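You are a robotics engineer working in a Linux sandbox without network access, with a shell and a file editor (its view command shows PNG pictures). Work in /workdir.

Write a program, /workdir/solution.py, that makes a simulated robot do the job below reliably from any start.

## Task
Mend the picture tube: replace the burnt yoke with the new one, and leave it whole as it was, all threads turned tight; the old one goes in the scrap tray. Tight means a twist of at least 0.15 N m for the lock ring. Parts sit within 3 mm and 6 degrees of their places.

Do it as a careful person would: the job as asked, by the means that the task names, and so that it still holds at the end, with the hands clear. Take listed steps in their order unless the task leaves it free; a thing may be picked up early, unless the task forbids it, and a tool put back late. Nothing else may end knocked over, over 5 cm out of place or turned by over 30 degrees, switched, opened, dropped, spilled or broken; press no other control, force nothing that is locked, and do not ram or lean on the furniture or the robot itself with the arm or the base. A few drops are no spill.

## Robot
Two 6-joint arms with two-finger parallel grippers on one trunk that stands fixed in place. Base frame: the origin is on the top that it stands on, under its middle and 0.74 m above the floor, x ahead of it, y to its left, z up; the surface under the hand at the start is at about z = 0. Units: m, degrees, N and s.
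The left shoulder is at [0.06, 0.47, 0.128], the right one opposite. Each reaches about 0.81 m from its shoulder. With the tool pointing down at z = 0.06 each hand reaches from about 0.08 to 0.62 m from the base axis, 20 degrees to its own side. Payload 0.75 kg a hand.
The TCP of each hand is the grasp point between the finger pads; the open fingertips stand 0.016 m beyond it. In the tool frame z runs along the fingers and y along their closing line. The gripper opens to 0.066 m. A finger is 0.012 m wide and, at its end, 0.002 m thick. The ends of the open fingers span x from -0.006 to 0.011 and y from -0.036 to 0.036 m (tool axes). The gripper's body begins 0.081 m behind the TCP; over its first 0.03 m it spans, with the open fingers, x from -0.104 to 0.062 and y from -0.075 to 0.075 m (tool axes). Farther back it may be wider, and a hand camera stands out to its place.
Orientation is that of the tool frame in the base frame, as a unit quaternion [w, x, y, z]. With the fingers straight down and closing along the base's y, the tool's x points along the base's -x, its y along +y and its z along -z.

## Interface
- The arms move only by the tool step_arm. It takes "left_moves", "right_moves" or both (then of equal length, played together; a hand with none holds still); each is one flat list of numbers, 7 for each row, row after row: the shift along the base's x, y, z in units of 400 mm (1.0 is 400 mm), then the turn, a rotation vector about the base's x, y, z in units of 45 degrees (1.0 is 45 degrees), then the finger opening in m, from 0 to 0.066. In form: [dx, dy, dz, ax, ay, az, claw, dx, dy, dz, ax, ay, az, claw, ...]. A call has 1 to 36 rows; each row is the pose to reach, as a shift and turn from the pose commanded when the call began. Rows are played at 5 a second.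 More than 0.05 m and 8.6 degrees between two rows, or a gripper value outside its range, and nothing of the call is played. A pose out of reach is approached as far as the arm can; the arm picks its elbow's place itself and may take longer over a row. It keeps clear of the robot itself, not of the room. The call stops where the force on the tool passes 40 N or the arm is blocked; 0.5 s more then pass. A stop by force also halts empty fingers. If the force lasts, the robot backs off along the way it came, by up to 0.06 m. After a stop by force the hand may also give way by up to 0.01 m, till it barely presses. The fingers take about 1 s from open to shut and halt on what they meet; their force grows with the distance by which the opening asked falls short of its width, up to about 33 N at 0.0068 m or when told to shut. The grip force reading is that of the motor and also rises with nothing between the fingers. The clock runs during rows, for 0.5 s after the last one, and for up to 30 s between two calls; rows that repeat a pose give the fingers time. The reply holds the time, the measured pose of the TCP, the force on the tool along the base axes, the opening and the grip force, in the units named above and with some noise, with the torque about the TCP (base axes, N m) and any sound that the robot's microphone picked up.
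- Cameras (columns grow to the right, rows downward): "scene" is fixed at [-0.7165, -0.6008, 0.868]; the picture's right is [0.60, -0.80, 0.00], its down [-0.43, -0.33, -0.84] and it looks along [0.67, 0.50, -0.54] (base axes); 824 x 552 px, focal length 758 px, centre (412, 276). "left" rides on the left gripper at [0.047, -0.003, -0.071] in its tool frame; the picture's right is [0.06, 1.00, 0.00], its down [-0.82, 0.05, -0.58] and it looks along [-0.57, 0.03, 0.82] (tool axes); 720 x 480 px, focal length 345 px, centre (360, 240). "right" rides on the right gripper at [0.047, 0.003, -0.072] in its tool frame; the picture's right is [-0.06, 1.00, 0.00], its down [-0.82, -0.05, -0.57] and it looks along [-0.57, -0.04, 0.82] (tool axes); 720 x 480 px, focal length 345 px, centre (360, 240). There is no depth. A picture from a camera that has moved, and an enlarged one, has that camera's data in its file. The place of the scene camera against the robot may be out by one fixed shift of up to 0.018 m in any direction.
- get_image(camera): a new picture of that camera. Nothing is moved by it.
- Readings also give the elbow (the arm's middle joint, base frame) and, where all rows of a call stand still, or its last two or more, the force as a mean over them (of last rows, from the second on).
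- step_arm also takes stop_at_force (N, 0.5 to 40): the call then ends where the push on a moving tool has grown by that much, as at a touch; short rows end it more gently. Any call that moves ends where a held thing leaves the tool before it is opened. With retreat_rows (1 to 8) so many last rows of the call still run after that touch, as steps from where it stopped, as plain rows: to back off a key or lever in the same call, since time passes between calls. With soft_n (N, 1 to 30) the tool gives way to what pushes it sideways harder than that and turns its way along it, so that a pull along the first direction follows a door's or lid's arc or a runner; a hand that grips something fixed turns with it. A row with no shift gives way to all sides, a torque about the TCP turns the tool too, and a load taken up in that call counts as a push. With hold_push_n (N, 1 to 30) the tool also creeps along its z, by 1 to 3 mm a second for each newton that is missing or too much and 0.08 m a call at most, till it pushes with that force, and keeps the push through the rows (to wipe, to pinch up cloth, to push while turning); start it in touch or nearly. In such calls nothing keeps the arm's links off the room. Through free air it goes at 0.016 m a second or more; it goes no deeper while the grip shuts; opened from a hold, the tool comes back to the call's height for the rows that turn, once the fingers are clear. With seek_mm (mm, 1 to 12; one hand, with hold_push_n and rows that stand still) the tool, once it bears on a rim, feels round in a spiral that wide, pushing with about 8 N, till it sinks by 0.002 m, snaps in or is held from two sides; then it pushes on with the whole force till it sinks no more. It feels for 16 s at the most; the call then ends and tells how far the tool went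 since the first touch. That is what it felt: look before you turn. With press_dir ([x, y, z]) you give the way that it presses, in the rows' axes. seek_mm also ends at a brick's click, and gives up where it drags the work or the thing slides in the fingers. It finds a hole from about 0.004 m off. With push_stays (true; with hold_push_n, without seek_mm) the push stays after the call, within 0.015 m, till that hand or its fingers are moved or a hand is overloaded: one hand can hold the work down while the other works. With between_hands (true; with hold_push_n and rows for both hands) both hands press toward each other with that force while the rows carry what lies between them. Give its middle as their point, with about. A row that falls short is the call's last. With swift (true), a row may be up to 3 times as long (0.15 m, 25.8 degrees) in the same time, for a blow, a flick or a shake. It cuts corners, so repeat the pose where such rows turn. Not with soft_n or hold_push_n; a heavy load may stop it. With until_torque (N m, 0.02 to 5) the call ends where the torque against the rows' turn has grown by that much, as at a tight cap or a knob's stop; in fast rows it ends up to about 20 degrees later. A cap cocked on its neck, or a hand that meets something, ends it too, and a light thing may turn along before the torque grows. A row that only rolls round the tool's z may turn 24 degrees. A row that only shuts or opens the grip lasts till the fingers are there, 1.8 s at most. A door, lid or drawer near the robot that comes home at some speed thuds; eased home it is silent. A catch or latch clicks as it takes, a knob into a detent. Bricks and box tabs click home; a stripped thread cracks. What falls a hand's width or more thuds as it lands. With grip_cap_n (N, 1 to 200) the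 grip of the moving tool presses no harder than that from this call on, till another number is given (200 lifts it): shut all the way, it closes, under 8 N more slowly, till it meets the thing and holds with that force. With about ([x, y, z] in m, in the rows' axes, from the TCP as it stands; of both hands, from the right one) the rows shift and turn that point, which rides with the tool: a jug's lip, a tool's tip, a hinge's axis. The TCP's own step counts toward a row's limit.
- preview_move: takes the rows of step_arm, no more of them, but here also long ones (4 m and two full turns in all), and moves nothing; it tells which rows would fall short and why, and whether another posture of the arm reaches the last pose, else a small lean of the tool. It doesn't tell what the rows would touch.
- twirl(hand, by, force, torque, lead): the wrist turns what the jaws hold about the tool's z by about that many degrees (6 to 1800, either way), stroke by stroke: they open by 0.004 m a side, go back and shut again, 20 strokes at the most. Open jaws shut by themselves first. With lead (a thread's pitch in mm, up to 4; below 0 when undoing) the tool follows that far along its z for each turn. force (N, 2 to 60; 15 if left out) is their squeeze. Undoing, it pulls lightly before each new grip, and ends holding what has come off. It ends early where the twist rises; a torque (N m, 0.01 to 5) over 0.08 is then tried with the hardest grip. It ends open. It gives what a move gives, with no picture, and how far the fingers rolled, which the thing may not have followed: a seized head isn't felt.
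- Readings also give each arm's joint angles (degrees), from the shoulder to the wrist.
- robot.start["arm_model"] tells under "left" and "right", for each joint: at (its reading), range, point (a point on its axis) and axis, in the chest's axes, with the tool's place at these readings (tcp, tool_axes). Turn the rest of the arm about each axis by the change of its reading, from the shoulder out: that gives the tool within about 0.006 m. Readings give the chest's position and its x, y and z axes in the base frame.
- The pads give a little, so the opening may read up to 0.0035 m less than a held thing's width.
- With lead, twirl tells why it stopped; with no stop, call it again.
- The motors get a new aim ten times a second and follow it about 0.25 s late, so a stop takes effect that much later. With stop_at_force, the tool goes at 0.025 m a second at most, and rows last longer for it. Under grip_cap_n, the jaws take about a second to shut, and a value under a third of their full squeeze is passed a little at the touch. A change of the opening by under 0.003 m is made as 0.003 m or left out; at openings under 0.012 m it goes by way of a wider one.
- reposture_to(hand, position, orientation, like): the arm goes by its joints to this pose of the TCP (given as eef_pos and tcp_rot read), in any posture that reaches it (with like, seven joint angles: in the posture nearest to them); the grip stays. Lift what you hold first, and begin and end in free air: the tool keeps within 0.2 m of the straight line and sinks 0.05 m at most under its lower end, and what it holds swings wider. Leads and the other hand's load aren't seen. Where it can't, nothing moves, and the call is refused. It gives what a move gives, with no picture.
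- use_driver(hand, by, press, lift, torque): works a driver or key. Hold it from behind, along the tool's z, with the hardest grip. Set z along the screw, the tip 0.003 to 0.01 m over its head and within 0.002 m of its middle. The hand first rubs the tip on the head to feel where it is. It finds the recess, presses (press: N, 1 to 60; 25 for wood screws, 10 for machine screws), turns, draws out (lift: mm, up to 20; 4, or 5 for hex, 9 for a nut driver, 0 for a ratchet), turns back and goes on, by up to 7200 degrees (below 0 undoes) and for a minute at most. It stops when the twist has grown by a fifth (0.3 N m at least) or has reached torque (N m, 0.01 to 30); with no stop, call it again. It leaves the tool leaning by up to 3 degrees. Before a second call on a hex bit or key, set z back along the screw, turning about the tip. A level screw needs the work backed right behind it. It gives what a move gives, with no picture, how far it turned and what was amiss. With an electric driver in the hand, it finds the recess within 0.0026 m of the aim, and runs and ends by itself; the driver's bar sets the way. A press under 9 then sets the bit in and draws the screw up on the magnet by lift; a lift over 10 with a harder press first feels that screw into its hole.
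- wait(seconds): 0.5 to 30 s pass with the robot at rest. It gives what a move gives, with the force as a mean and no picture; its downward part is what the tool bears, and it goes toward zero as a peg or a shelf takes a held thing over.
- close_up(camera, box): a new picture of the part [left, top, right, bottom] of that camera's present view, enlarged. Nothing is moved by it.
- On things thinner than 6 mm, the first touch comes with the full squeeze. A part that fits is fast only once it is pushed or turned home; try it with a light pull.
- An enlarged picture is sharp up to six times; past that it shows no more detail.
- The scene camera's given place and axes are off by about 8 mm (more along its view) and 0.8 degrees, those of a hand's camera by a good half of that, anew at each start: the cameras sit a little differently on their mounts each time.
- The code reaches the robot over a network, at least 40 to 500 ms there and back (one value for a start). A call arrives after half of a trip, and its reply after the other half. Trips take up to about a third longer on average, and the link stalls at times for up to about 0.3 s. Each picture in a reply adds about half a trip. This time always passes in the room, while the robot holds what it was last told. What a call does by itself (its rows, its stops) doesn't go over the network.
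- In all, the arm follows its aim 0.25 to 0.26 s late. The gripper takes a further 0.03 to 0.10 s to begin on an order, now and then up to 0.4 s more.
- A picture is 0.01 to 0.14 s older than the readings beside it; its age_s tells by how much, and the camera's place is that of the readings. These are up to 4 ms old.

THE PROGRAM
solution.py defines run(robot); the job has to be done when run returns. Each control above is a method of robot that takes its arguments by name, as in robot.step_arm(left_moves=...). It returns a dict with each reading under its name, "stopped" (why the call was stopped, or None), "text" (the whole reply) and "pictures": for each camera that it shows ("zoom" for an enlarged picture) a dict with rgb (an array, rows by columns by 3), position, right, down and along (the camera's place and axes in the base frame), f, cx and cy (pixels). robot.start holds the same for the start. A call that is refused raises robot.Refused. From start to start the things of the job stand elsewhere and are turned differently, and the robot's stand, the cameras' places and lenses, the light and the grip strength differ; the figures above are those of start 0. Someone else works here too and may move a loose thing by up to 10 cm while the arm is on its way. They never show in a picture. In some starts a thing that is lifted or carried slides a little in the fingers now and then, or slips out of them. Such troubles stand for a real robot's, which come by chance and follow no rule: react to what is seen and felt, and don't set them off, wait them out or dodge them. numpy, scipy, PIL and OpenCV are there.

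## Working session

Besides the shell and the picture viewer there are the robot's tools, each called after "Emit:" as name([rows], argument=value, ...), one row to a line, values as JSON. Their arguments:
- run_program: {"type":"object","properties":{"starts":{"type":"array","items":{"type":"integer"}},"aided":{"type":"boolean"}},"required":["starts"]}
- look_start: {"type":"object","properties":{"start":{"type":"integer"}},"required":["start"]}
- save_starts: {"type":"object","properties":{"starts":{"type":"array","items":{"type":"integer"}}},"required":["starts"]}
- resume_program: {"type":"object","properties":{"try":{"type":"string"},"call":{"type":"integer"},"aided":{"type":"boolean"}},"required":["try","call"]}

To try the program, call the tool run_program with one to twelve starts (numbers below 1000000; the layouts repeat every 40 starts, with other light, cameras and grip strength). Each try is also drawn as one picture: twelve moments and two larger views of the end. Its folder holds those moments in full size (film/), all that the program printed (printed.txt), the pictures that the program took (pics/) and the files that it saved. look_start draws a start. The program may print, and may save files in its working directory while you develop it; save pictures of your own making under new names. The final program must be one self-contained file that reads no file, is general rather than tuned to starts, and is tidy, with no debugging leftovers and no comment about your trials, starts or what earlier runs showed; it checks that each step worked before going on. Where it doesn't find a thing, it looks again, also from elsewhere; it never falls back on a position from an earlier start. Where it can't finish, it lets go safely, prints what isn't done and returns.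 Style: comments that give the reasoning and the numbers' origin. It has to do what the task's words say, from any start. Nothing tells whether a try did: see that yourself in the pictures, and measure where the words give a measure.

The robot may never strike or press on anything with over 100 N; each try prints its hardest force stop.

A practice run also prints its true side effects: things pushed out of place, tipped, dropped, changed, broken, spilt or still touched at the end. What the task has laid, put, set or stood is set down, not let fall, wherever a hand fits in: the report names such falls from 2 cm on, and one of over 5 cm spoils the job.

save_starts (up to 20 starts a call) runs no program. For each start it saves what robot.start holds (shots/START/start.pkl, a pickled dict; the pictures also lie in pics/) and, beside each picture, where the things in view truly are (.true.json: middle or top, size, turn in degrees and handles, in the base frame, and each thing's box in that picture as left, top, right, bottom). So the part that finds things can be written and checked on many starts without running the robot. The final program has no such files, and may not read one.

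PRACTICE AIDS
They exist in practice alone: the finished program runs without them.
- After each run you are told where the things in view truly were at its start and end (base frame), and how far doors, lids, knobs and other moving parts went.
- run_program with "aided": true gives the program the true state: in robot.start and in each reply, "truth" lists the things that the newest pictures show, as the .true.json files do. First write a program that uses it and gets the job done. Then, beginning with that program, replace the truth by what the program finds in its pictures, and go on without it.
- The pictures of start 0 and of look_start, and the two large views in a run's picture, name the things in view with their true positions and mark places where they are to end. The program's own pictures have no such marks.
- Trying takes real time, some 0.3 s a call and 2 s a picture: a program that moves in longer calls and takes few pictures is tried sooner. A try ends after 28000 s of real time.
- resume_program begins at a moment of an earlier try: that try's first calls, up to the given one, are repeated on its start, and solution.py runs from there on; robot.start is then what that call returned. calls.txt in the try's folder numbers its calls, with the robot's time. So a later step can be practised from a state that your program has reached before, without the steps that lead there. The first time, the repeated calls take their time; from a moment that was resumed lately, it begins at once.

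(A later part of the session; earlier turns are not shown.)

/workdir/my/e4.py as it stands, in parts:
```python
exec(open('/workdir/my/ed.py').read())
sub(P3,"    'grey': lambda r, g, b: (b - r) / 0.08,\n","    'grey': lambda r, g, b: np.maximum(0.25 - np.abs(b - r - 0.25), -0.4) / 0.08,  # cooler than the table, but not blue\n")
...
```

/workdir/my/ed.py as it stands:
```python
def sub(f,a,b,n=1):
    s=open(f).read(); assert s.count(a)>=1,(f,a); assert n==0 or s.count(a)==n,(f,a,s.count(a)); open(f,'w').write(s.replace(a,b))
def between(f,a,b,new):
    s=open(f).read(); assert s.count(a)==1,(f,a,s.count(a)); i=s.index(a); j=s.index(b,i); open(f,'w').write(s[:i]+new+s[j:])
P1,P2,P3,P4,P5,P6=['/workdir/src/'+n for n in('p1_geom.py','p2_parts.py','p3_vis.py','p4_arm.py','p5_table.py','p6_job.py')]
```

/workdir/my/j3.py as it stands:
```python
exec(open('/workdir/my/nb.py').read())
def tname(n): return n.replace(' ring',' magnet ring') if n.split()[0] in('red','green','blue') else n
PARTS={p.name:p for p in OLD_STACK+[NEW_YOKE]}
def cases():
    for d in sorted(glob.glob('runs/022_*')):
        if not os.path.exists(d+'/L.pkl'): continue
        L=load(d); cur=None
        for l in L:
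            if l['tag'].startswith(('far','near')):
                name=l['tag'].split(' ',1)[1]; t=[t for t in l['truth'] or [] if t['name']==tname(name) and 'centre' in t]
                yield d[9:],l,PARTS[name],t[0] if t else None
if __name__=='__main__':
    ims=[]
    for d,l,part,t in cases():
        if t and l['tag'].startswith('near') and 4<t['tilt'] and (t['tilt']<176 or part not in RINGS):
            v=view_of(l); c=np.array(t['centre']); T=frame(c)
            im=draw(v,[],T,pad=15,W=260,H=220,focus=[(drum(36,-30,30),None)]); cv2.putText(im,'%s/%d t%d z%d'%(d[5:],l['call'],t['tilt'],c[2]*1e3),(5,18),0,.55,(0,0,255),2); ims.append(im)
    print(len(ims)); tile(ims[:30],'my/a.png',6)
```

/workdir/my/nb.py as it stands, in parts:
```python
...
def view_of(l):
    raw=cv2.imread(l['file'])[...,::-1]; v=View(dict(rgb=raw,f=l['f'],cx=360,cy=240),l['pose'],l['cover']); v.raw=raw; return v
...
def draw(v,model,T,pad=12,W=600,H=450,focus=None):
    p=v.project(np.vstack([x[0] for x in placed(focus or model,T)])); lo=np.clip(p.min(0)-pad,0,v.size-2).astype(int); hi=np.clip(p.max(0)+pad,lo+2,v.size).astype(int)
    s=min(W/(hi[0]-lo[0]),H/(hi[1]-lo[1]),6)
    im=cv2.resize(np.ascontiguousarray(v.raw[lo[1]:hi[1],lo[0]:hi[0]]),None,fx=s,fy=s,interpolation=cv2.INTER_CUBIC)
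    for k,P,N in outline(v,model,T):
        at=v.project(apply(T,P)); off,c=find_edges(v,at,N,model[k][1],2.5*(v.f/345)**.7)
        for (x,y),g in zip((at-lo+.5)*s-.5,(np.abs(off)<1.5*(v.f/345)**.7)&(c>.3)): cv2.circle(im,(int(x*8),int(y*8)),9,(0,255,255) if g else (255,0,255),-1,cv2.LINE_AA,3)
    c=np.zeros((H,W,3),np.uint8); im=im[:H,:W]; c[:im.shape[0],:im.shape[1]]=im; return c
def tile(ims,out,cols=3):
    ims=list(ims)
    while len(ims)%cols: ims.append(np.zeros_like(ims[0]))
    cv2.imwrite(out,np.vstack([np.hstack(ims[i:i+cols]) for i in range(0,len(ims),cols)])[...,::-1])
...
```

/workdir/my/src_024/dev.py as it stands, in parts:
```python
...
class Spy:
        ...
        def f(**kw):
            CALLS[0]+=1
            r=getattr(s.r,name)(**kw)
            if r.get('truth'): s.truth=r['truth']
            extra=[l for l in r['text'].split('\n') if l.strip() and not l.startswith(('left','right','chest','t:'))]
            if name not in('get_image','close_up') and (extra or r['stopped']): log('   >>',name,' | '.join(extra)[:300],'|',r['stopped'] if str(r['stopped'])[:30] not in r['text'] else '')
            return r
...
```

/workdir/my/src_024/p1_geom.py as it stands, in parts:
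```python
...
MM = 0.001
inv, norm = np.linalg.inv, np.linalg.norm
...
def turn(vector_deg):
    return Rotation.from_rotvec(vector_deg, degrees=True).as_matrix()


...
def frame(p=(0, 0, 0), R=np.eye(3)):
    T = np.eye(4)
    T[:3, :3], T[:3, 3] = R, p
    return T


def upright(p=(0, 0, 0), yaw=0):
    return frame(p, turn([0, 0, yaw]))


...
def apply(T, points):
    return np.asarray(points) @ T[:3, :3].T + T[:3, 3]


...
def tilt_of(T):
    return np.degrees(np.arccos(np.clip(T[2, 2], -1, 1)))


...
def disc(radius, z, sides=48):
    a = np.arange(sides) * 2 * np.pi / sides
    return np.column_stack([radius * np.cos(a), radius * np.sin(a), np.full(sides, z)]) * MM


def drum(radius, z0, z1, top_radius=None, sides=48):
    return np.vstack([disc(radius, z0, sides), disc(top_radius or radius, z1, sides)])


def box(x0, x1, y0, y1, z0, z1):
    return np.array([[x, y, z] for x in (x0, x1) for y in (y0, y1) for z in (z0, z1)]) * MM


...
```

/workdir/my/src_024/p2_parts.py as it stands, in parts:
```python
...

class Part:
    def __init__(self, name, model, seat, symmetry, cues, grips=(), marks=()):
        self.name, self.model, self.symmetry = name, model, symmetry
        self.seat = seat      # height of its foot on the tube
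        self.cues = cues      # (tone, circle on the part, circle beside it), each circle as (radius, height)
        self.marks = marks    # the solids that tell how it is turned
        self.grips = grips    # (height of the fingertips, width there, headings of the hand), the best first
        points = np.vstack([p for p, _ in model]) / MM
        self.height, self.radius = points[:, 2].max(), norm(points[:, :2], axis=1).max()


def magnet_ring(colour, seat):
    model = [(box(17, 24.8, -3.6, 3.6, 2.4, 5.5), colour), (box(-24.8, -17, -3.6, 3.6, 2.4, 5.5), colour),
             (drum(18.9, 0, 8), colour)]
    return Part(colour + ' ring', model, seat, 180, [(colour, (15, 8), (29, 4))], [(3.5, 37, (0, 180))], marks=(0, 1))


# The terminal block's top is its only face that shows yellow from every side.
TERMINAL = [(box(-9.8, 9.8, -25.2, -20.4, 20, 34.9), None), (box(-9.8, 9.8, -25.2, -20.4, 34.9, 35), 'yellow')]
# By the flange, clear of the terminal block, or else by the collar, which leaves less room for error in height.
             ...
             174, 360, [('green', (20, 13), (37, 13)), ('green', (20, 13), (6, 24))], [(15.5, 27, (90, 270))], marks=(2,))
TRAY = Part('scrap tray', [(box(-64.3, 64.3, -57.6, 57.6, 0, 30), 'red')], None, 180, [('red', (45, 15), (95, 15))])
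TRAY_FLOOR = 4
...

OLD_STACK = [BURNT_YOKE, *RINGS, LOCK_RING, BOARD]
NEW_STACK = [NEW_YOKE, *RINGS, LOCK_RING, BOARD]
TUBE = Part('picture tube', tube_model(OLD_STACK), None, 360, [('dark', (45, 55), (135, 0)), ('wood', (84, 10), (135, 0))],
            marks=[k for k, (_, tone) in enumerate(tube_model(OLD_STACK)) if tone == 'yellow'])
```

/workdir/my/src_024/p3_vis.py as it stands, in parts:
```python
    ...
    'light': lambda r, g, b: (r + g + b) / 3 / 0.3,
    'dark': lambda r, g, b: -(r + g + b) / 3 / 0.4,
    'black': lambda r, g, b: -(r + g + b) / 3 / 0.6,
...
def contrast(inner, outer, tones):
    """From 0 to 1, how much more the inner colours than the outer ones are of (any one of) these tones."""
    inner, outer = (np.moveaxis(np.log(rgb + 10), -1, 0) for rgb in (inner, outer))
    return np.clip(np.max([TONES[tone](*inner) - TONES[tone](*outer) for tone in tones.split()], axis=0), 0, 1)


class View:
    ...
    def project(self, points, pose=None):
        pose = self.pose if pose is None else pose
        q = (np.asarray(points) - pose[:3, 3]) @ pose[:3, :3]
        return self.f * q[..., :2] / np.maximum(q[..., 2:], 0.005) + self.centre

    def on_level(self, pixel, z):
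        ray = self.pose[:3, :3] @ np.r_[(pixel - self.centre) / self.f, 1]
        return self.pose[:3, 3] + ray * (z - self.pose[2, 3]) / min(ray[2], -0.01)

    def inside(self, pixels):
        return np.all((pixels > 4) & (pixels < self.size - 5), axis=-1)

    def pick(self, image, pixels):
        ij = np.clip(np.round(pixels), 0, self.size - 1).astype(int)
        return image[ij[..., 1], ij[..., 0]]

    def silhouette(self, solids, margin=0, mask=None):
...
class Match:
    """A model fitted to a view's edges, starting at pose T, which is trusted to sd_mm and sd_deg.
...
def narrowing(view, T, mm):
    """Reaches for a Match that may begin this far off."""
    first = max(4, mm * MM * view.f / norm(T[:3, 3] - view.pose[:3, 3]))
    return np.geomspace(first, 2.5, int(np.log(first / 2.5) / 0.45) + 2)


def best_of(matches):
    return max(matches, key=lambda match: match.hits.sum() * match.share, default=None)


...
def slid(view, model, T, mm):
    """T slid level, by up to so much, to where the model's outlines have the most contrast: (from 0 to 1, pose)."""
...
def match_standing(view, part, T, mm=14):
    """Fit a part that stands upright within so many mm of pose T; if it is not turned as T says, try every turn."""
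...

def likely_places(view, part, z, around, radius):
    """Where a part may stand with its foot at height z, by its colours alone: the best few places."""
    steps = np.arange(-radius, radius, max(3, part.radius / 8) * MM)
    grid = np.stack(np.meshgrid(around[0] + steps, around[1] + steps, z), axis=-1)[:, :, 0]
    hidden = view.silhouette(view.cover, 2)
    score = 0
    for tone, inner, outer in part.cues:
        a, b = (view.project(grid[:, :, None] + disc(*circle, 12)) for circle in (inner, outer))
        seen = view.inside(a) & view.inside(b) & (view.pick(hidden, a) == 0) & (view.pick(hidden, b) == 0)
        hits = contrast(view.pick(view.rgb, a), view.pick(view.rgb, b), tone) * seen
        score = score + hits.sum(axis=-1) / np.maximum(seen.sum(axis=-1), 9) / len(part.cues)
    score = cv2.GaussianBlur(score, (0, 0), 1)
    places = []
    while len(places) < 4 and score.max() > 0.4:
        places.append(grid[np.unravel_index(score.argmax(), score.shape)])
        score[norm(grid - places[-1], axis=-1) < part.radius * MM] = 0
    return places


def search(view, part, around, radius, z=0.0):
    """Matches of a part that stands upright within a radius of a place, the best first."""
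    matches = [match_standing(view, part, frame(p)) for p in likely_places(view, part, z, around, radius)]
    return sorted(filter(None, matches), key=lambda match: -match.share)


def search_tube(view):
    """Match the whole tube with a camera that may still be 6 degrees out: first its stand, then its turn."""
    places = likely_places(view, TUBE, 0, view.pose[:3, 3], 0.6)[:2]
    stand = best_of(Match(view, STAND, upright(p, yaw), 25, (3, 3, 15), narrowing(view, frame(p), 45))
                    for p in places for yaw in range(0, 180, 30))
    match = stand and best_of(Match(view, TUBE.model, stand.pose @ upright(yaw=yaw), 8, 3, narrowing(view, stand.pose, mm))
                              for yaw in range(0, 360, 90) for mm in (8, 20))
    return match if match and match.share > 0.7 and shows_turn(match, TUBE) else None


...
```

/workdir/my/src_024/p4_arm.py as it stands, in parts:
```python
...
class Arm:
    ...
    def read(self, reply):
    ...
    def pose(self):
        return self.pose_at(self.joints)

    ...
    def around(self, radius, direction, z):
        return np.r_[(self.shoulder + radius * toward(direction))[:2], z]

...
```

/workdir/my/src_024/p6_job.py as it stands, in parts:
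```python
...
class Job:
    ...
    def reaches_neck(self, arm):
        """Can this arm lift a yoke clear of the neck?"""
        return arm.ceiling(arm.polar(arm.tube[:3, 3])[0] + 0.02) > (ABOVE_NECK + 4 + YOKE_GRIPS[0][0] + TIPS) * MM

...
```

View /workdir/my/a.png

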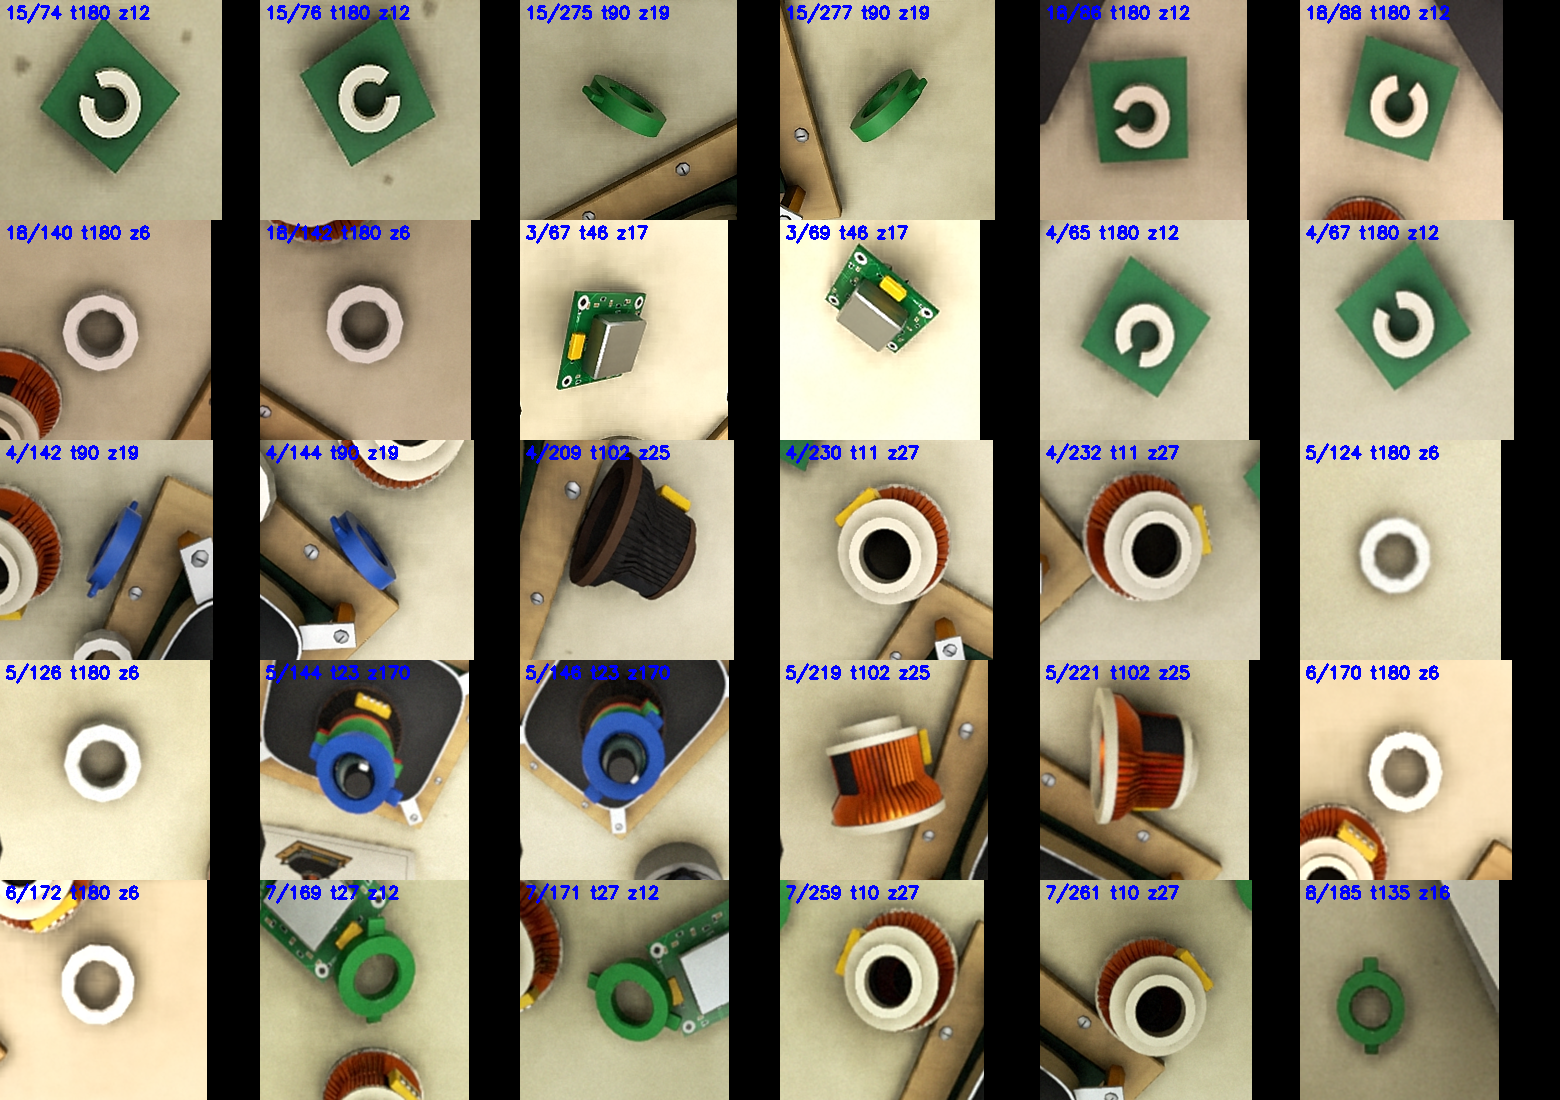

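```bash
cd /workdir; cat > my/e1.py <<'E'
exec(open('/workdir/my/ed.py').read())
# ---- parts
between(P2,'class Part:','def magnet_ring','''class Part:
    def __init__(self, name, model, seat, symmetry, cues, grips=(), marks=(), body=None, waists=()):
        self.name, self.model, self.symmetry = name, model, symmetry
        self.seat = seat      # height of its foot on the tube
        self.cues = cues      # (tone, circle on the part, circle beside it), each circle as (radius, height)
        self.marks = marks    # the solids that tell how it is turned
        self.grips = grips    # (height of the fingertips, width there, headings of the hand), the best first
        self.body = body      # its model without the marks, good for a view from any side
        self.waists = waists  # (height, width, headings) for a grip from any side; the last if it is upside down
        self.points = np.vstack([p for p, _ in model])
        self.height, self.radius = self.points[:, 2].max() / MM, norm(self.points[:, :2], axis=1).max() / MM
        self.middle = np.array([0, 0, self.height / 2 * MM])


ANY_HEADING = range(0, 360, 15)
FLATS = range(15, 360, 30)


''')
between(P2,'    return Part(colour','TRAY = Part','''    return Part(colour + ' ring', model, seat, 180, [(colour, (15, 8), (29, 4))], [(3.5, 37, (0, 180))], marks=(0, 1),
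                body=model[2:], waists=[(4, 37, ANY_HEADING)])


def yoke(name, base, flange, cues, plastic, winding):
    # The terminal block's top is its only face that shows yellow from every side.
    model = [base, (box(-9.8, 9.8, -25.2, -20.4, 20, 34.9), None), (box(-9.8, 9.8, -25.2, -20.4, 34.9, 35), 'yellow'),
             (drum(21.5, 35.2, 38), flange[0]), (disc(15, 44), flange[1]), (disc(10.85, 44), 'black')]
    body = [(drum(28, 0, 4), plastic), (drum(27.6, 4, 14, 20), winding), (drum(20, 14, 35.2), winding),
            (drum(21.5, 35.2, 38), plastic), (drum(15, 38, 44), plastic)]
    # By the flange, clear of the terminal block, or else by the collar, which leaves less room for error in height.
    grips = [(31, 43, [*range(60, 121, 15), *range(240, 301, 15)]), (40, 30, ANY_HEADING)]
    return Part(name, model, 85, 360, cues, grips, marks=(2,), body=body,
                waists=[(36, 43, ANY_HEADING), (2, 56, ANY_HEADING)])


BURNT_YOKE = yoke('burnt yoke', (drum(28, 0, 5), 'dark'), ('dark wood', 'light'), [('dark', (17, 38), (42, 10))], 'dark', 'dark')
NEW_YOKE = yoke('new yoke', (drum(27.6, 5, 33, 16), 'copper'), ('light', 'bright'),
                [('copper', (24, 8), (38, 0)), ('black', (6, 44), (15, 44))], 'bright dim', 'copper dark')
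RINGS = [magnet_ring('red', 129), magnet_ring('green', 137), magnet_ring('blue', 145)]
# The lock ring is pale and glossy: lighter than the table in one place and darker in the next.
PRISM = (drum(17.5, 0, 12, sides=12), 'bright dim grey')
LOCK_RING = Part('lock ring', [PRISM, (disc(11, 12, 12), 'bright dim')], 153, 30, [('grey', (14, 12), (27, 6))],
                 [(4.5, 33.5, FLATS)], body=[PRISM], waists=[(6, 33.5, FLATS)])
PLATE = (box(-23, 23, -23, 23, 11.4, 13), 'green')
BOARD = Part('neck board', [(drum(13, 0, 11), None), PLATE, (box(-5.8, 5.8, -21.9, -16.3, 13, 16.2), 'yellow'),
                            (box(-13, 13, -11, 15, 23.9, 24), 'light')],
             174, 360, [('green', (20, 13), (37, 13)), ('green', (20, 13), (6, 24))], [(15.5, 27, (90, 270))], marks=(2,),
             body=[(drum(11.3, 0, 11.4), 'white'), PLATE, (box(-15, 15, -15, 15, 13, 24), None)],
             waists=[(12.2, 46, range(0, 360, 90))])
''')
sub(P3,"    'dark': lambda","    'dim': lambda r, g, b: -(r + g + b) / 3 / 0.1,\n    'dark': lambda")
between(P3,'def likely_places','def search(','''def likely_places(view, cues, z, around, radius):
    """Where a thing may stand with its foot at height z, by its colours alone: the best few, as (score, place)."""
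    size = cues[0][2][0] * MM
    steps = np.arange(-radius, radius, max(3 * MM, size / 10))
    grid = np.stack(np.meshgrid(around[0] + steps, around[1] + steps, z), axis=-1)[:, :, 0]
    hidden = view.silhouette(view.cover, 2)
    score = 0
    for tone, inner, outer in cues:
        a, b = (view.project(grid[:, :, None] + disc(*circle, 12)) for circle in (inner, outer))
        seen = view.inside(a) & view.inside(b) & (view.pick(hidden, a) == 0) & (view.pick(hidden, b) == 0)
        hits = contrast(view.pick(view.rgb, a), view.pick(view.rgb, b), tone) * seen
        score = score + hits.sum(axis=-1) / np.maximum(seen.sum(axis=-1), 9) / len(cues)
    score = cv2.GaussianBlur(score, (0, 0), 1)
    places = []
    while len(places) < 4 and score.max() > 0.15:
        places.append((score.max(), grid[np.unravel_index(score.argmax(), score.shape)]))
        score[norm(grid - places[-1][1], axis=-1) < 0.8 * size] = 0
    return places


''')
sub(P3,"for p in likely_places(view, part, z, around, radius)]","for score, p in likely_places(view, part.cues, 0.0, around, radius) if score > 0.4]")
sub(P3,"def search(view, part, around, radius, z=0.0):","def search(view, part, around, radius):")
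sub(P3,"places = likely_places(view, TUBE, 0, view.pose[:3, 3], 0.6)[:2]","places = [p for score, p in likely_places(view, TUBE.cues, 0.0, view.pose[:3, 3], 0.6)[:2] if score > 0.4]")
between(P3,'    def on_level','    def inside','')
sub(P3,'def search_tube(view):','''def facing(view, part, T):
    """A part's body with its solids in the order in which they hide each other in this view."""
    eye = apply(inv(T), view.pose[:3, 3])[2]
    return sorted(part.body, key=lambda solid: -abs(solid[0][:, 2].mean() - eye))


def match_lying(view, part, T, mm=4, deg=8):
    """Fit a part that lies anyhow within so many mm and degrees of pose T."""
    body = facing(view, part, T)
    T = slid(view, body, T, mm)[1]
    return Match(view, body, T, 4, deg, narrowing(view, T, 4), apply(T, part.middle))


def search_lying(views, part, place):
    """The pose of a part that lies anyhow near a place. One outline fits several poses; a second view tells them apart."""
    first, second = views
    place = max(likely_places(first, part.cues[:1], place[2], place, 0.04), key=lambda found: found[0], default=(0, place))[1]
    tilts = range(0, 91 if part in REVERSIBLE else 181, 15)
    poses = [upright(place, yaw) @ resting(part, frame(R=turn([tilt, 0, 0]))) for tilt in tilts for yaw in ANY_HEADING]
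    ranked = sorted((slid(first, facing(first, part, T), T, 14) for T in poses), key=lambda found: -found[0])
    pairs = []
    for _, T in ranked[:16]:
        one = match_lying(first, part, T, 0)
        pairs.append((one, match_lying(second, part, one.pose, 4, 2)))
    one, two = max(pairs, key=lambda pair: sum(match.hits.sum() * match.share for match in pair))
    log('    lying', part.name, '%.2f %.2f' % (one.share, two.share), one.hits, two.hits, 'tilt %.0f' % tilt_of(two.pose), (apply(two.pose, part.middle) * 1e3).round())  #DEV
    return two.pose if min(one.share, two.share) > 0.6 and two.hits.sum() > 20 else None


def search_tube(view):''')
sub(P2,'OLD_STACK = [','''def resting(part, T):
    """A part turned as in pose T, with its middle over the origin and its lowest point at z = 0."""
    return frame([*-apply(T, part.middle)[:2], -apply(T, part.points)[:, 2].min()]) @ T


REVERSIBLE = [*RINGS, LOCK_RING]  # they look the same upside down
OLD_STACK = [''')
E
python3 my/e1.py; sed -i 's/YOKE_GRIPS\[0\]\[0\]/NEW_YOKE.grips[0][0]/' src/p6_job.py
cat > my/j4.py <<'E'
exec(open('/workdir/my/j3.py').read().split("if __name__")[0])
def log(*a): print(*a,end=' ')
C=list(cases()); ims=[]
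for (d,l,part,t),(d2,l2,p2,t2) in zip(C,C[1:]):
    if t and l['tag'].startswith('near') and l2['tag']==l['tag'] and 4<t['tilt'] and (t['tilt']<176 or part not in RINGS):
        vs=[view_of(l),view_of(l2)]; c=np.array(t['centre']); t0=time.time()
        print(d,l['call'],'true',t['tilt'],c*1e3,end='')
        P=search_lying(vs,part,np.r_[c[:2],.004 if c[2]<.1 else .16])
        m=match_standing(vs[0],part,frame(np.r_[c[:2],0])); print('%.1fs'%(time.time()-t0),'standing',m and round(m.share,2))
        if P is not None:
            for v in vs: ims.append(draw(v,facing(v,part,P),P,pad=20,W=260,H=220))
tile(ims[:30],'my/a.png',6)
E
python3 my/j4.py
```

```text
start15 74 true 180 [-63. 338.  12.]    lying neck board 1.00 1.00 [ 0 60  0] [ 0 60  0] tilt 2 [-64. 339.  13.] 3.2s standing None
start15 275 true 90 [151. 137.  19.]    lying green ring 0.97 0.97 [58] [58] tilt 90 [151. 137.  19.] 2.3s standing None
start18 86 true 180 [ 167. -379.   12.]    lying neck board 1.00 1.00 [ 0 60  0] [ 0 60  0] tilt 2 [ 169. -382.   10.] 3.5s standing None
start18 140 true 180 [ 126. -261.    6.]    lying lock ring 0.70 0.75 [42] [45] tilt 32 [ 129. -266.   17.] 1.7s standing 0.86
start3 67 true 46 [  80. -293.   17.]    lying neck board 1.00 0.94 [ 0 39  0] [ 0 44  0] tilt 46 [  90. -300.   18.] 3.6s standing None
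start4 65 true 180 [  52. -303.   12.]    lying neck board 1.00 1.00 [ 0 60  0] [ 0 60  0] tilt 3 [  54. -301.   11.] 3.4s standing None
start4 142 true 90 [ 122. -212.   19.]    lying blue ring 0.92 0.92 [55] [55] tilt 90 [ 122. -210.   20.] 2.3s standing None
start4 230 true 11 [  81. -229.   27.]    lying new yoke 0.88 0.98 [ 0 27  0 26  0] [ 0 35  0 24  0] tilt 11 [  80. -227.   25.] 5.9s standing None
start5 124 true 180 [ 230. -326.    6.]    lying lock ring 0.98 0.75 [59] [45] tilt 7 [ 232. -329.    6.] 1.6s standing 0.9
start5 144 true 23 [ 170. -101.  170.]    lying blue ring 0.87 0.87 [52] [52] tilt 25 [ 174. -104.  171.] 1.4s standing None
start5 219 true 102 [ 165. -231.   25.]    lying new yoke 0.46 0.32 [ 0 11  3  0 28] [ 0 13  3  0 22] tilt 133 [ 171. -234.   30.] 4.9s standing None
start6 170 true 180 [  80. -258.    6.]    lying lock ring 1.00 0.98 [60] [59] tilt 6 [  83. -256.    7.] 1.6s standing 0.94
start7 169 true 27 [ 116. -306.   12.]    lying green ring 0.88 0.85 [53] [51] tilt 29 [ 109. -303.   13.] 2.1s standing None
start7 259 true 10 [ 121. -230.   27.]    lying new yoke 0.57 0.48 [ 0  5  0  0 27] [ 0  0  0  0 35] tilt 149 [ 120. -211.   29.] 6.6s standing None
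start8 185 true 135 [ 418. -308.   16.]    lying green ring 0.93 0.92 [56] [55] tilt 15 [ 420. -329.   10.] 1.3s standing None
```

View /workdir/my/a.png

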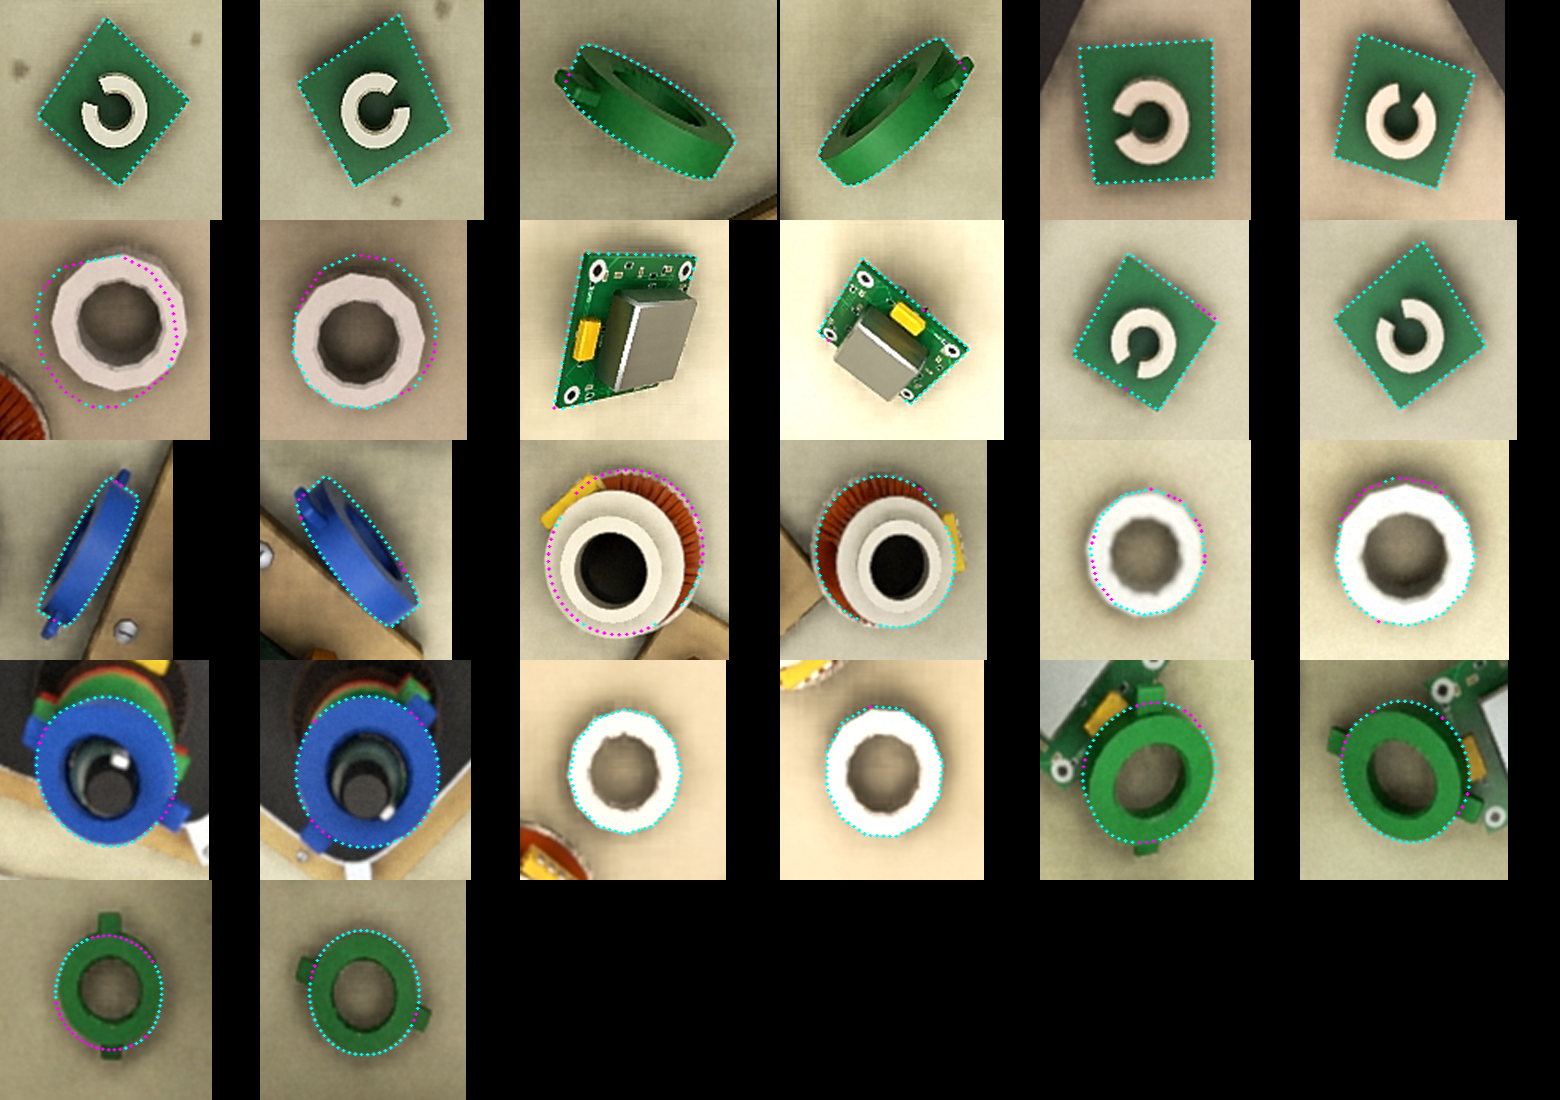

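```bash
cd /workdir; cat > my/e2.py <<'E'
exec(open('/workdir/my/ed.py').read())
sub(P2,"drum(11.3, 0, 11.4), 'white'","drum(13, 0, 11.4), 'white'")
sub(P2,"""PRISM = (drum(17.5, 0, 12, sides=12), 'bright dim grey')
LOCK_RING = Part('lock ring', [PRISM, (disc(11, 12, 12), 'bright dim')], 153, 30, [('grey', (14, 12), (27, 6))],
                 [(4.5, 33.5, FLATS)], body=[PRISM], waists=[(6, 33.5, FLATS)])""",
"""PRISM = [(disc(11, 0, 12), 'bright dim'), (drum(17.5, 0, 12, sides=12), 'bright dim grey'), (disc(11, 12, 12), 'bright dim')]
LOCK_RING = Part('lock ring', PRISM[1:], 153, 30, [('grey', (14, 12), (27, 6))], [(4.5, 33.5, FLATS)],
                 body=PRISM, waists=[(6, 33.5, FLATS)])""")
E
python3 my/e2.py
cat > my/j5.py <<'E'
exec(open('/workdir/my/j3.py').read().split("if __name__")[0])
C=[c for c in cases() if c[3] and 'yoke' in c[2].name and c[3]['tilt']>50]
for d,l,part,t in C: print(d,l['call'],l['tag'],t['tilt'],t['centre'])
ims=[]
for d,l,part,t in C:
    if not l['tag'].startswith('near'): continue
    v=view_of(l); c=np.array(t['centre'])
    body=[(p,'dark copper') for p,_ in part.body]
    P=[upright([*c[:2],0],yaw)@resting(part,frame(R=turn([t['tilt'],0,0]))) for yaw in range(0,360,10)]
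    old=part.body
    r=sorted((slid(v,facing(v,part,T),T,14) for T in P),key=lambda f:-f[0])
    m=best_of(match_lying(v,part,T,0,3) for _,T in r[:8]); print(m.share,m.hits,m.tried,[round(x[0],2) for x in r[:5]])
    ims.append(draw(v,facing(v,part,m.pose),m.pose,pad=12,W=520,H=450))
tile(ims,'my/a.png',3)
E
python3 my/j5.py
```

```text
start4 207 far burnt yoke 102 [0.145, 0.029, 0.025]
start4 209 near burnt yoke 102 [0.145, 0.029, 0.025]
start5 217 far new yoke 102 [0.165, -0.231, 0.025]
start5 219 near new yoke 102 [0.165, -0.231, 0.025]
start5 221 near new yoke 102 [0.165, -0.231, 0.025]
0.7294117647058823 [14 15  6  0 27] [14 15 13  7 36] [np.float64(0.82), np.float64(0.76), np.float64(0.66), np.float64(0.62), np.float64(0.62)]
0.79375 [25 29  8 26 39] [30 38 19 33 40] [np.float64(0.91), np.float64(0.83), np.float64(0.81), np.float64(0.8), np.float64(0.8)]
0.762589928057554 [19 10 26  0 51] [21 14 37  7 60] [np.float64(0.89), np.float64(0.85), np.float64(0.82), np.float64(0.8), np.float64(0.79)]
```

View /workdir/my/a.png

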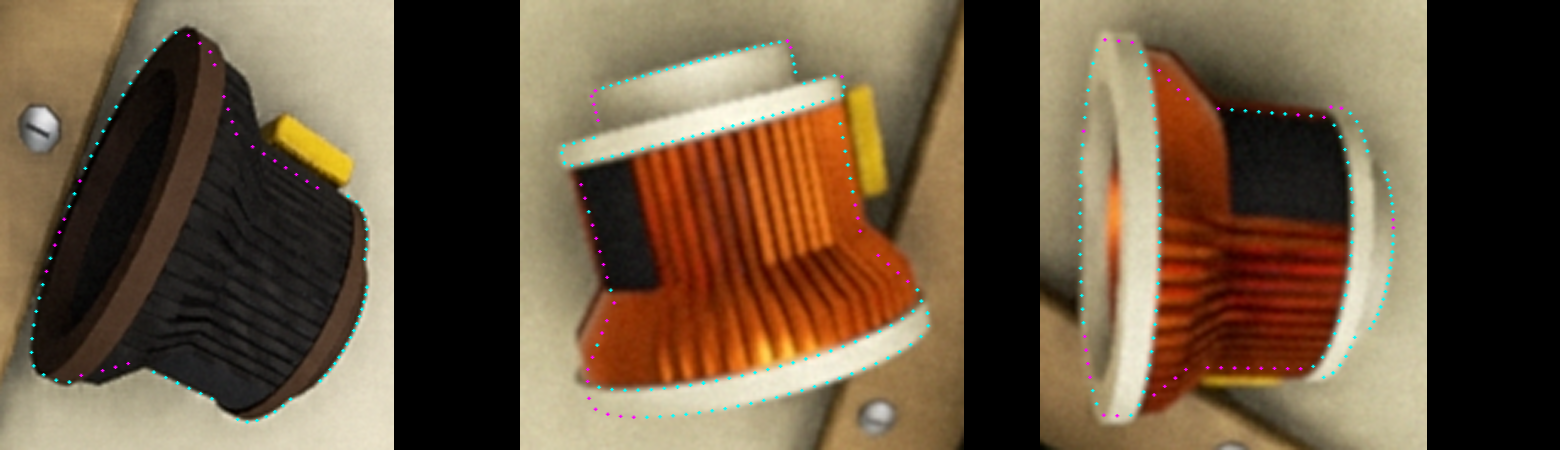

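```bash
cd /workdir; cat > my/e3.py <<'E'
exec(open('/workdir/my/ed.py').read())
sub(P2,"(drum(27.6, 4, 14, 20), winding), (drum(20, 14, 35.2), winding),\n            (drum(21.5","(np.vstack([drum(27.6, 4.5, 9, 26), disc(20.6, 15)]), winding),\n            (drum(20.6, 15, 35.2), winding), (drum(21.5")
sub(P2,"body = [(drum(28, 0, 4), plastic)","body = [(drum(28, 0, 4.5), plastic)")
sub(P2,"'bright dim', 'copper dark')","'bright white', 'copper black')")
E
python3 my/e3.py; python3 my/j5.py | tail -3; python3 my/j4.py | grep -e yoke -e board -e lock; cat > my/j6.py <<'E'
exec(open('/workdir/my/j3.py').read().split("if __name__")[0])
for d,l,part,t in cases():
    if t and l['tag'].startswith('near') and 4<t['tilt'] and (t['tilt']<176 or part not in RINGS) and t['centre'][2]<.1:
        v=view_of(l); c=np.array(t['centre']); r=likely_places(v,part.cues[:1],.004,c,.04)
        print(d[5:],part.name,t['tilt'],[(round(float(s),2),int(1e3*norm(p[:2]-c[:2]))) for s,p in r[:2]],end=' | ')
E
python3 my/j6.py
```

```text
0.6463414634146342 [12 12  2  5 22] [12 14 12  9 35] [np.float64(0.86), np.float64(0.81), np.float64(0.67), np.float64(0.63), np.float64(0.61)]
0.8805031446540881 [24 33 16 27 40] [30 38 18 33 40] [np.float64(0.81), np.float64(0.72), np.float64(0.56), np.float64(0.53), np.float64(0.53)]
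0.7898550724637681 [13  8 33  1 54] [23 11 36  8 60] [np.float64(0.78), np.float64(0.72), np.float64(0.59), np.float64(0.57), np.float64(0.57)]
start15 74 true 180 [-63. 338.  12.]    lying neck board 0.94 0.94 [ 0 60 53] [ 0 59 54] tilt 177 [-64. 339.  15.] 2.4s standing None
start18 86 true 180 [ 167. -379.   12.]    lying neck board 0.96 0.92 [ 0 60 55] [ 0 60 50] tilt 176 [ 169. -382.   13.] 2.3s standing None
start18 140 true 180 [ 126. -261.    6.]    lying lock ring 0.89 0.85 [ 0 49 43] [ 0 45 40] tilt 4 [ 128. -262.    6.] 2.0s standing 0.86
start3 67 true 46 [  80. -293.   17.]    lying neck board 1.00 0.83 [ 0 39  0] [ 0 44  0] tilt 46 [  90. -300.   18.] 2.6s standing None
start4 65 true 180 [  52. -303.   12.]    lying neck board 0.95 0.91 [ 0 60 54] [ 0 60 49] tilt 177 [  54. -301.   12.] 2.2s standing None
start4 230 true 11 [  81. -229.   27.]    lying new yoke 0.90 0.98 [ 0 28  0 26  0] [ 0 34  0 25  0] tilt 11 [  81. -227.   25.] 4.2s standing None
start5 124 true 180 [ 230. -326.    6.]    lying lock ring 1.00 0.76 [ 0 60 48] [ 0 37 37] tilt 13 [ 232. -331.    9.] 1.6s standing 0.9
start5 219 true 102 [ 165. -231.   25.]    lying new yoke 0.32 0.30 [11 13  0  8 13] [ 7 10  1  4 16] tilt 43 [ 178. -222.   40.] 4.1s standing None
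start6 170 true 180 [  80. -258.    6.]    lying lock ring 1.00 0.93 [ 0 60 47] [ 0 53 36] tilt 5 [  83. -256.    8.] 1.5s standing 0.94
start7 259 true 10 [ 121. -230.   27.]    lying new yoke 0.29 0.22 [ 0  6 13  0 10] [ 0  3 14  0  9] tilt 105 [ 123. -189.   30.] 3.9s standing None
15 neck board 180 [(0.86, 0), (0.32, 32)] | 15 neck board 180 [(0.85, 3), (0.36, 29)] | 15 green ring 90 [(0.55, 14), (0.39, 9)] | 15 green ring 90 [(0.47, 8), (0.36, 16)] | 18 neck board 180 [(0.84, 3), (0.41, 34)] | 18 neck board 180 [(0.85, 3), (0.39, 32)] | 18 lock ring 180 [(0.77, 1), (0.35, 23)] | 18 lock ring 180 [(0.77, 2), (0.31, 32)] | 3 neck board 46 [(0.46, 12), (0.33, 25)] | 3 neck board 46 [(0.46, 8), (0.25, 37)] | 4 neck board 180 [(0.85, 0), (0.32, 29)] | 4 neck board 180 [(0.84, 0), (0.32, 39)] | 4 blue ring 90 [(0.58, 4), (0.36, 26)] | 4 blue ring 90 [(0.57, 14), (0.38, 12)] | 4 burnt yoke 102 [(0.92, 6), (0.49, 33)] | 4 new yoke 11 [(0.26, 5), (0.2, 42)] | 4 new yoke 11 [(0.42, 48), (0.34, 5)] | 5 lock ring 180 [(0.78, 4), (0.24, 25)] | 5 lock ring 180 [(0.78, 4), (0.29, 25)] | 5 new yoke 102 [(0.55, 21), (0.35, 21)] | 5 new yoke 102 [(0.43, 22), (0.39, 13)] | 6 lock ring 180 [(0.81, 2), (0.49, 49)] | 6 lock ring 180 [(0.78, 5), (0.49, 37)] | 7 green ring 27 [(0.9, 7), (0.57, 27)] | 7 green ring 27 [(0.89, 7), (0.49, 29)] | 7 new yoke 10 [(0.34, 28), (0.3, 21)] | 7 new yoke 10 [(0.34, 8), (0.31, 42)] | 8 green ring 135 [(0.89, 19), (0.25, 8)] | 8 green ring 135 [(0.9, 22), (0.3, 35)] | 
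```

```bash
cd /workdir; cat > my/e4.py <<'E'
exec(open('/workdir/my/ed.py').read())
sub(P2,"body=None, waists=()):","body=None, waists=(), patch=None):")
sub(P2,"        self.marks = marks ","        self.patch = patch or cues[:1]  # the cue that shows however it lies\n        self.marks = marks ")
sub(P2,"(2, 56, ANY_HEADING)])","(2, 56, ANY_HEADING)], patch=[(winding, (10, 22), (42, 22))])")
sub(P3,"likely_places(first, part.cues[:1]","likely_places(first, part.patch")
sub(P3,"T), T, 14) for T in poses","T), T, 18) for T in poses")
E
python3 my/e4.py; sed -i 's/part.cues\[:1\]/part.patch/;s/c\[2\]<.1:/c[2]<.1:/' my/j6.py; python3 my/j6.py | tr '|' '\n' | grep yoke;  python3 my/j4.py | grep -e yoke; python3 my/j5.py >/dev/null
```

```text
 4 burnt yoke 102 [(0.99, 2), (0.48, 31)] 
 4 new yoke 11 [(0.66, 6), (0.66, 44)] 
 4 new yoke 11 [(0.73, 56), (0.61, 2)] 
 5 new yoke 102 [(0.99, 6), (0.56, 33)] 
 5 new yoke 102 [(0.97, 3), (0.62, 50)] 
 7 new yoke 10 [(0.7, 42), (0.64, 56)] 
 7 new yoke 10 [(0.67, 12), (0.61, 48)] 
start4 230 true 11 [  81. -229.   27.]    lying new yoke 0.90 0.98 [ 0 26  0 26  0] [ 0 35  0 25  0] tilt 11 [  81. -227.   25.] 4.4s standing None
start5 219 true 102 [ 165. -231.   25.]    lying new yoke 0.80 0.77 [24 34 26 10 28] [13  9 31  2 53] tilt 103 [ 167. -233.   24.] 4.8s standing None
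start7 259 true 10 [ 121. -230.   27.]    lying new yoke 0.31 0.29 [ 0  7 14  0 13] [ 0  6 11  1 16] tilt 104 [ 124. -191.   33.] 4.3s standing None
```

```bash
cd /workdir; ls runs/024_start9/film | head -20; python3 - <<'E'
import cv2,glob,numpy as np
F=sorted(glob.glob('/workdir/runs/024_start9/film/*.png'))
ims=[cv2.imread(f) for f in F]; print([i.shape for i in ims][:3])
cv2.imwrite('/workdir/my/a.png',np.vstack([np.hstack([cv2.resize(ims[k],(800,536)) for k in r]) for r in ((2,4),(6,8))]))
E
```

```text
00_0s.png
01_55s.png
02_88s.png
03_151s.png
04_228s.png
05_315s.png
06_396s.png
07_552s.png
08_762s.png
09_1023s.png
10_1141s.png
11_1297s.png
[(400, 640, 3), (400, 640, 3), (400, 640, 3)]
```

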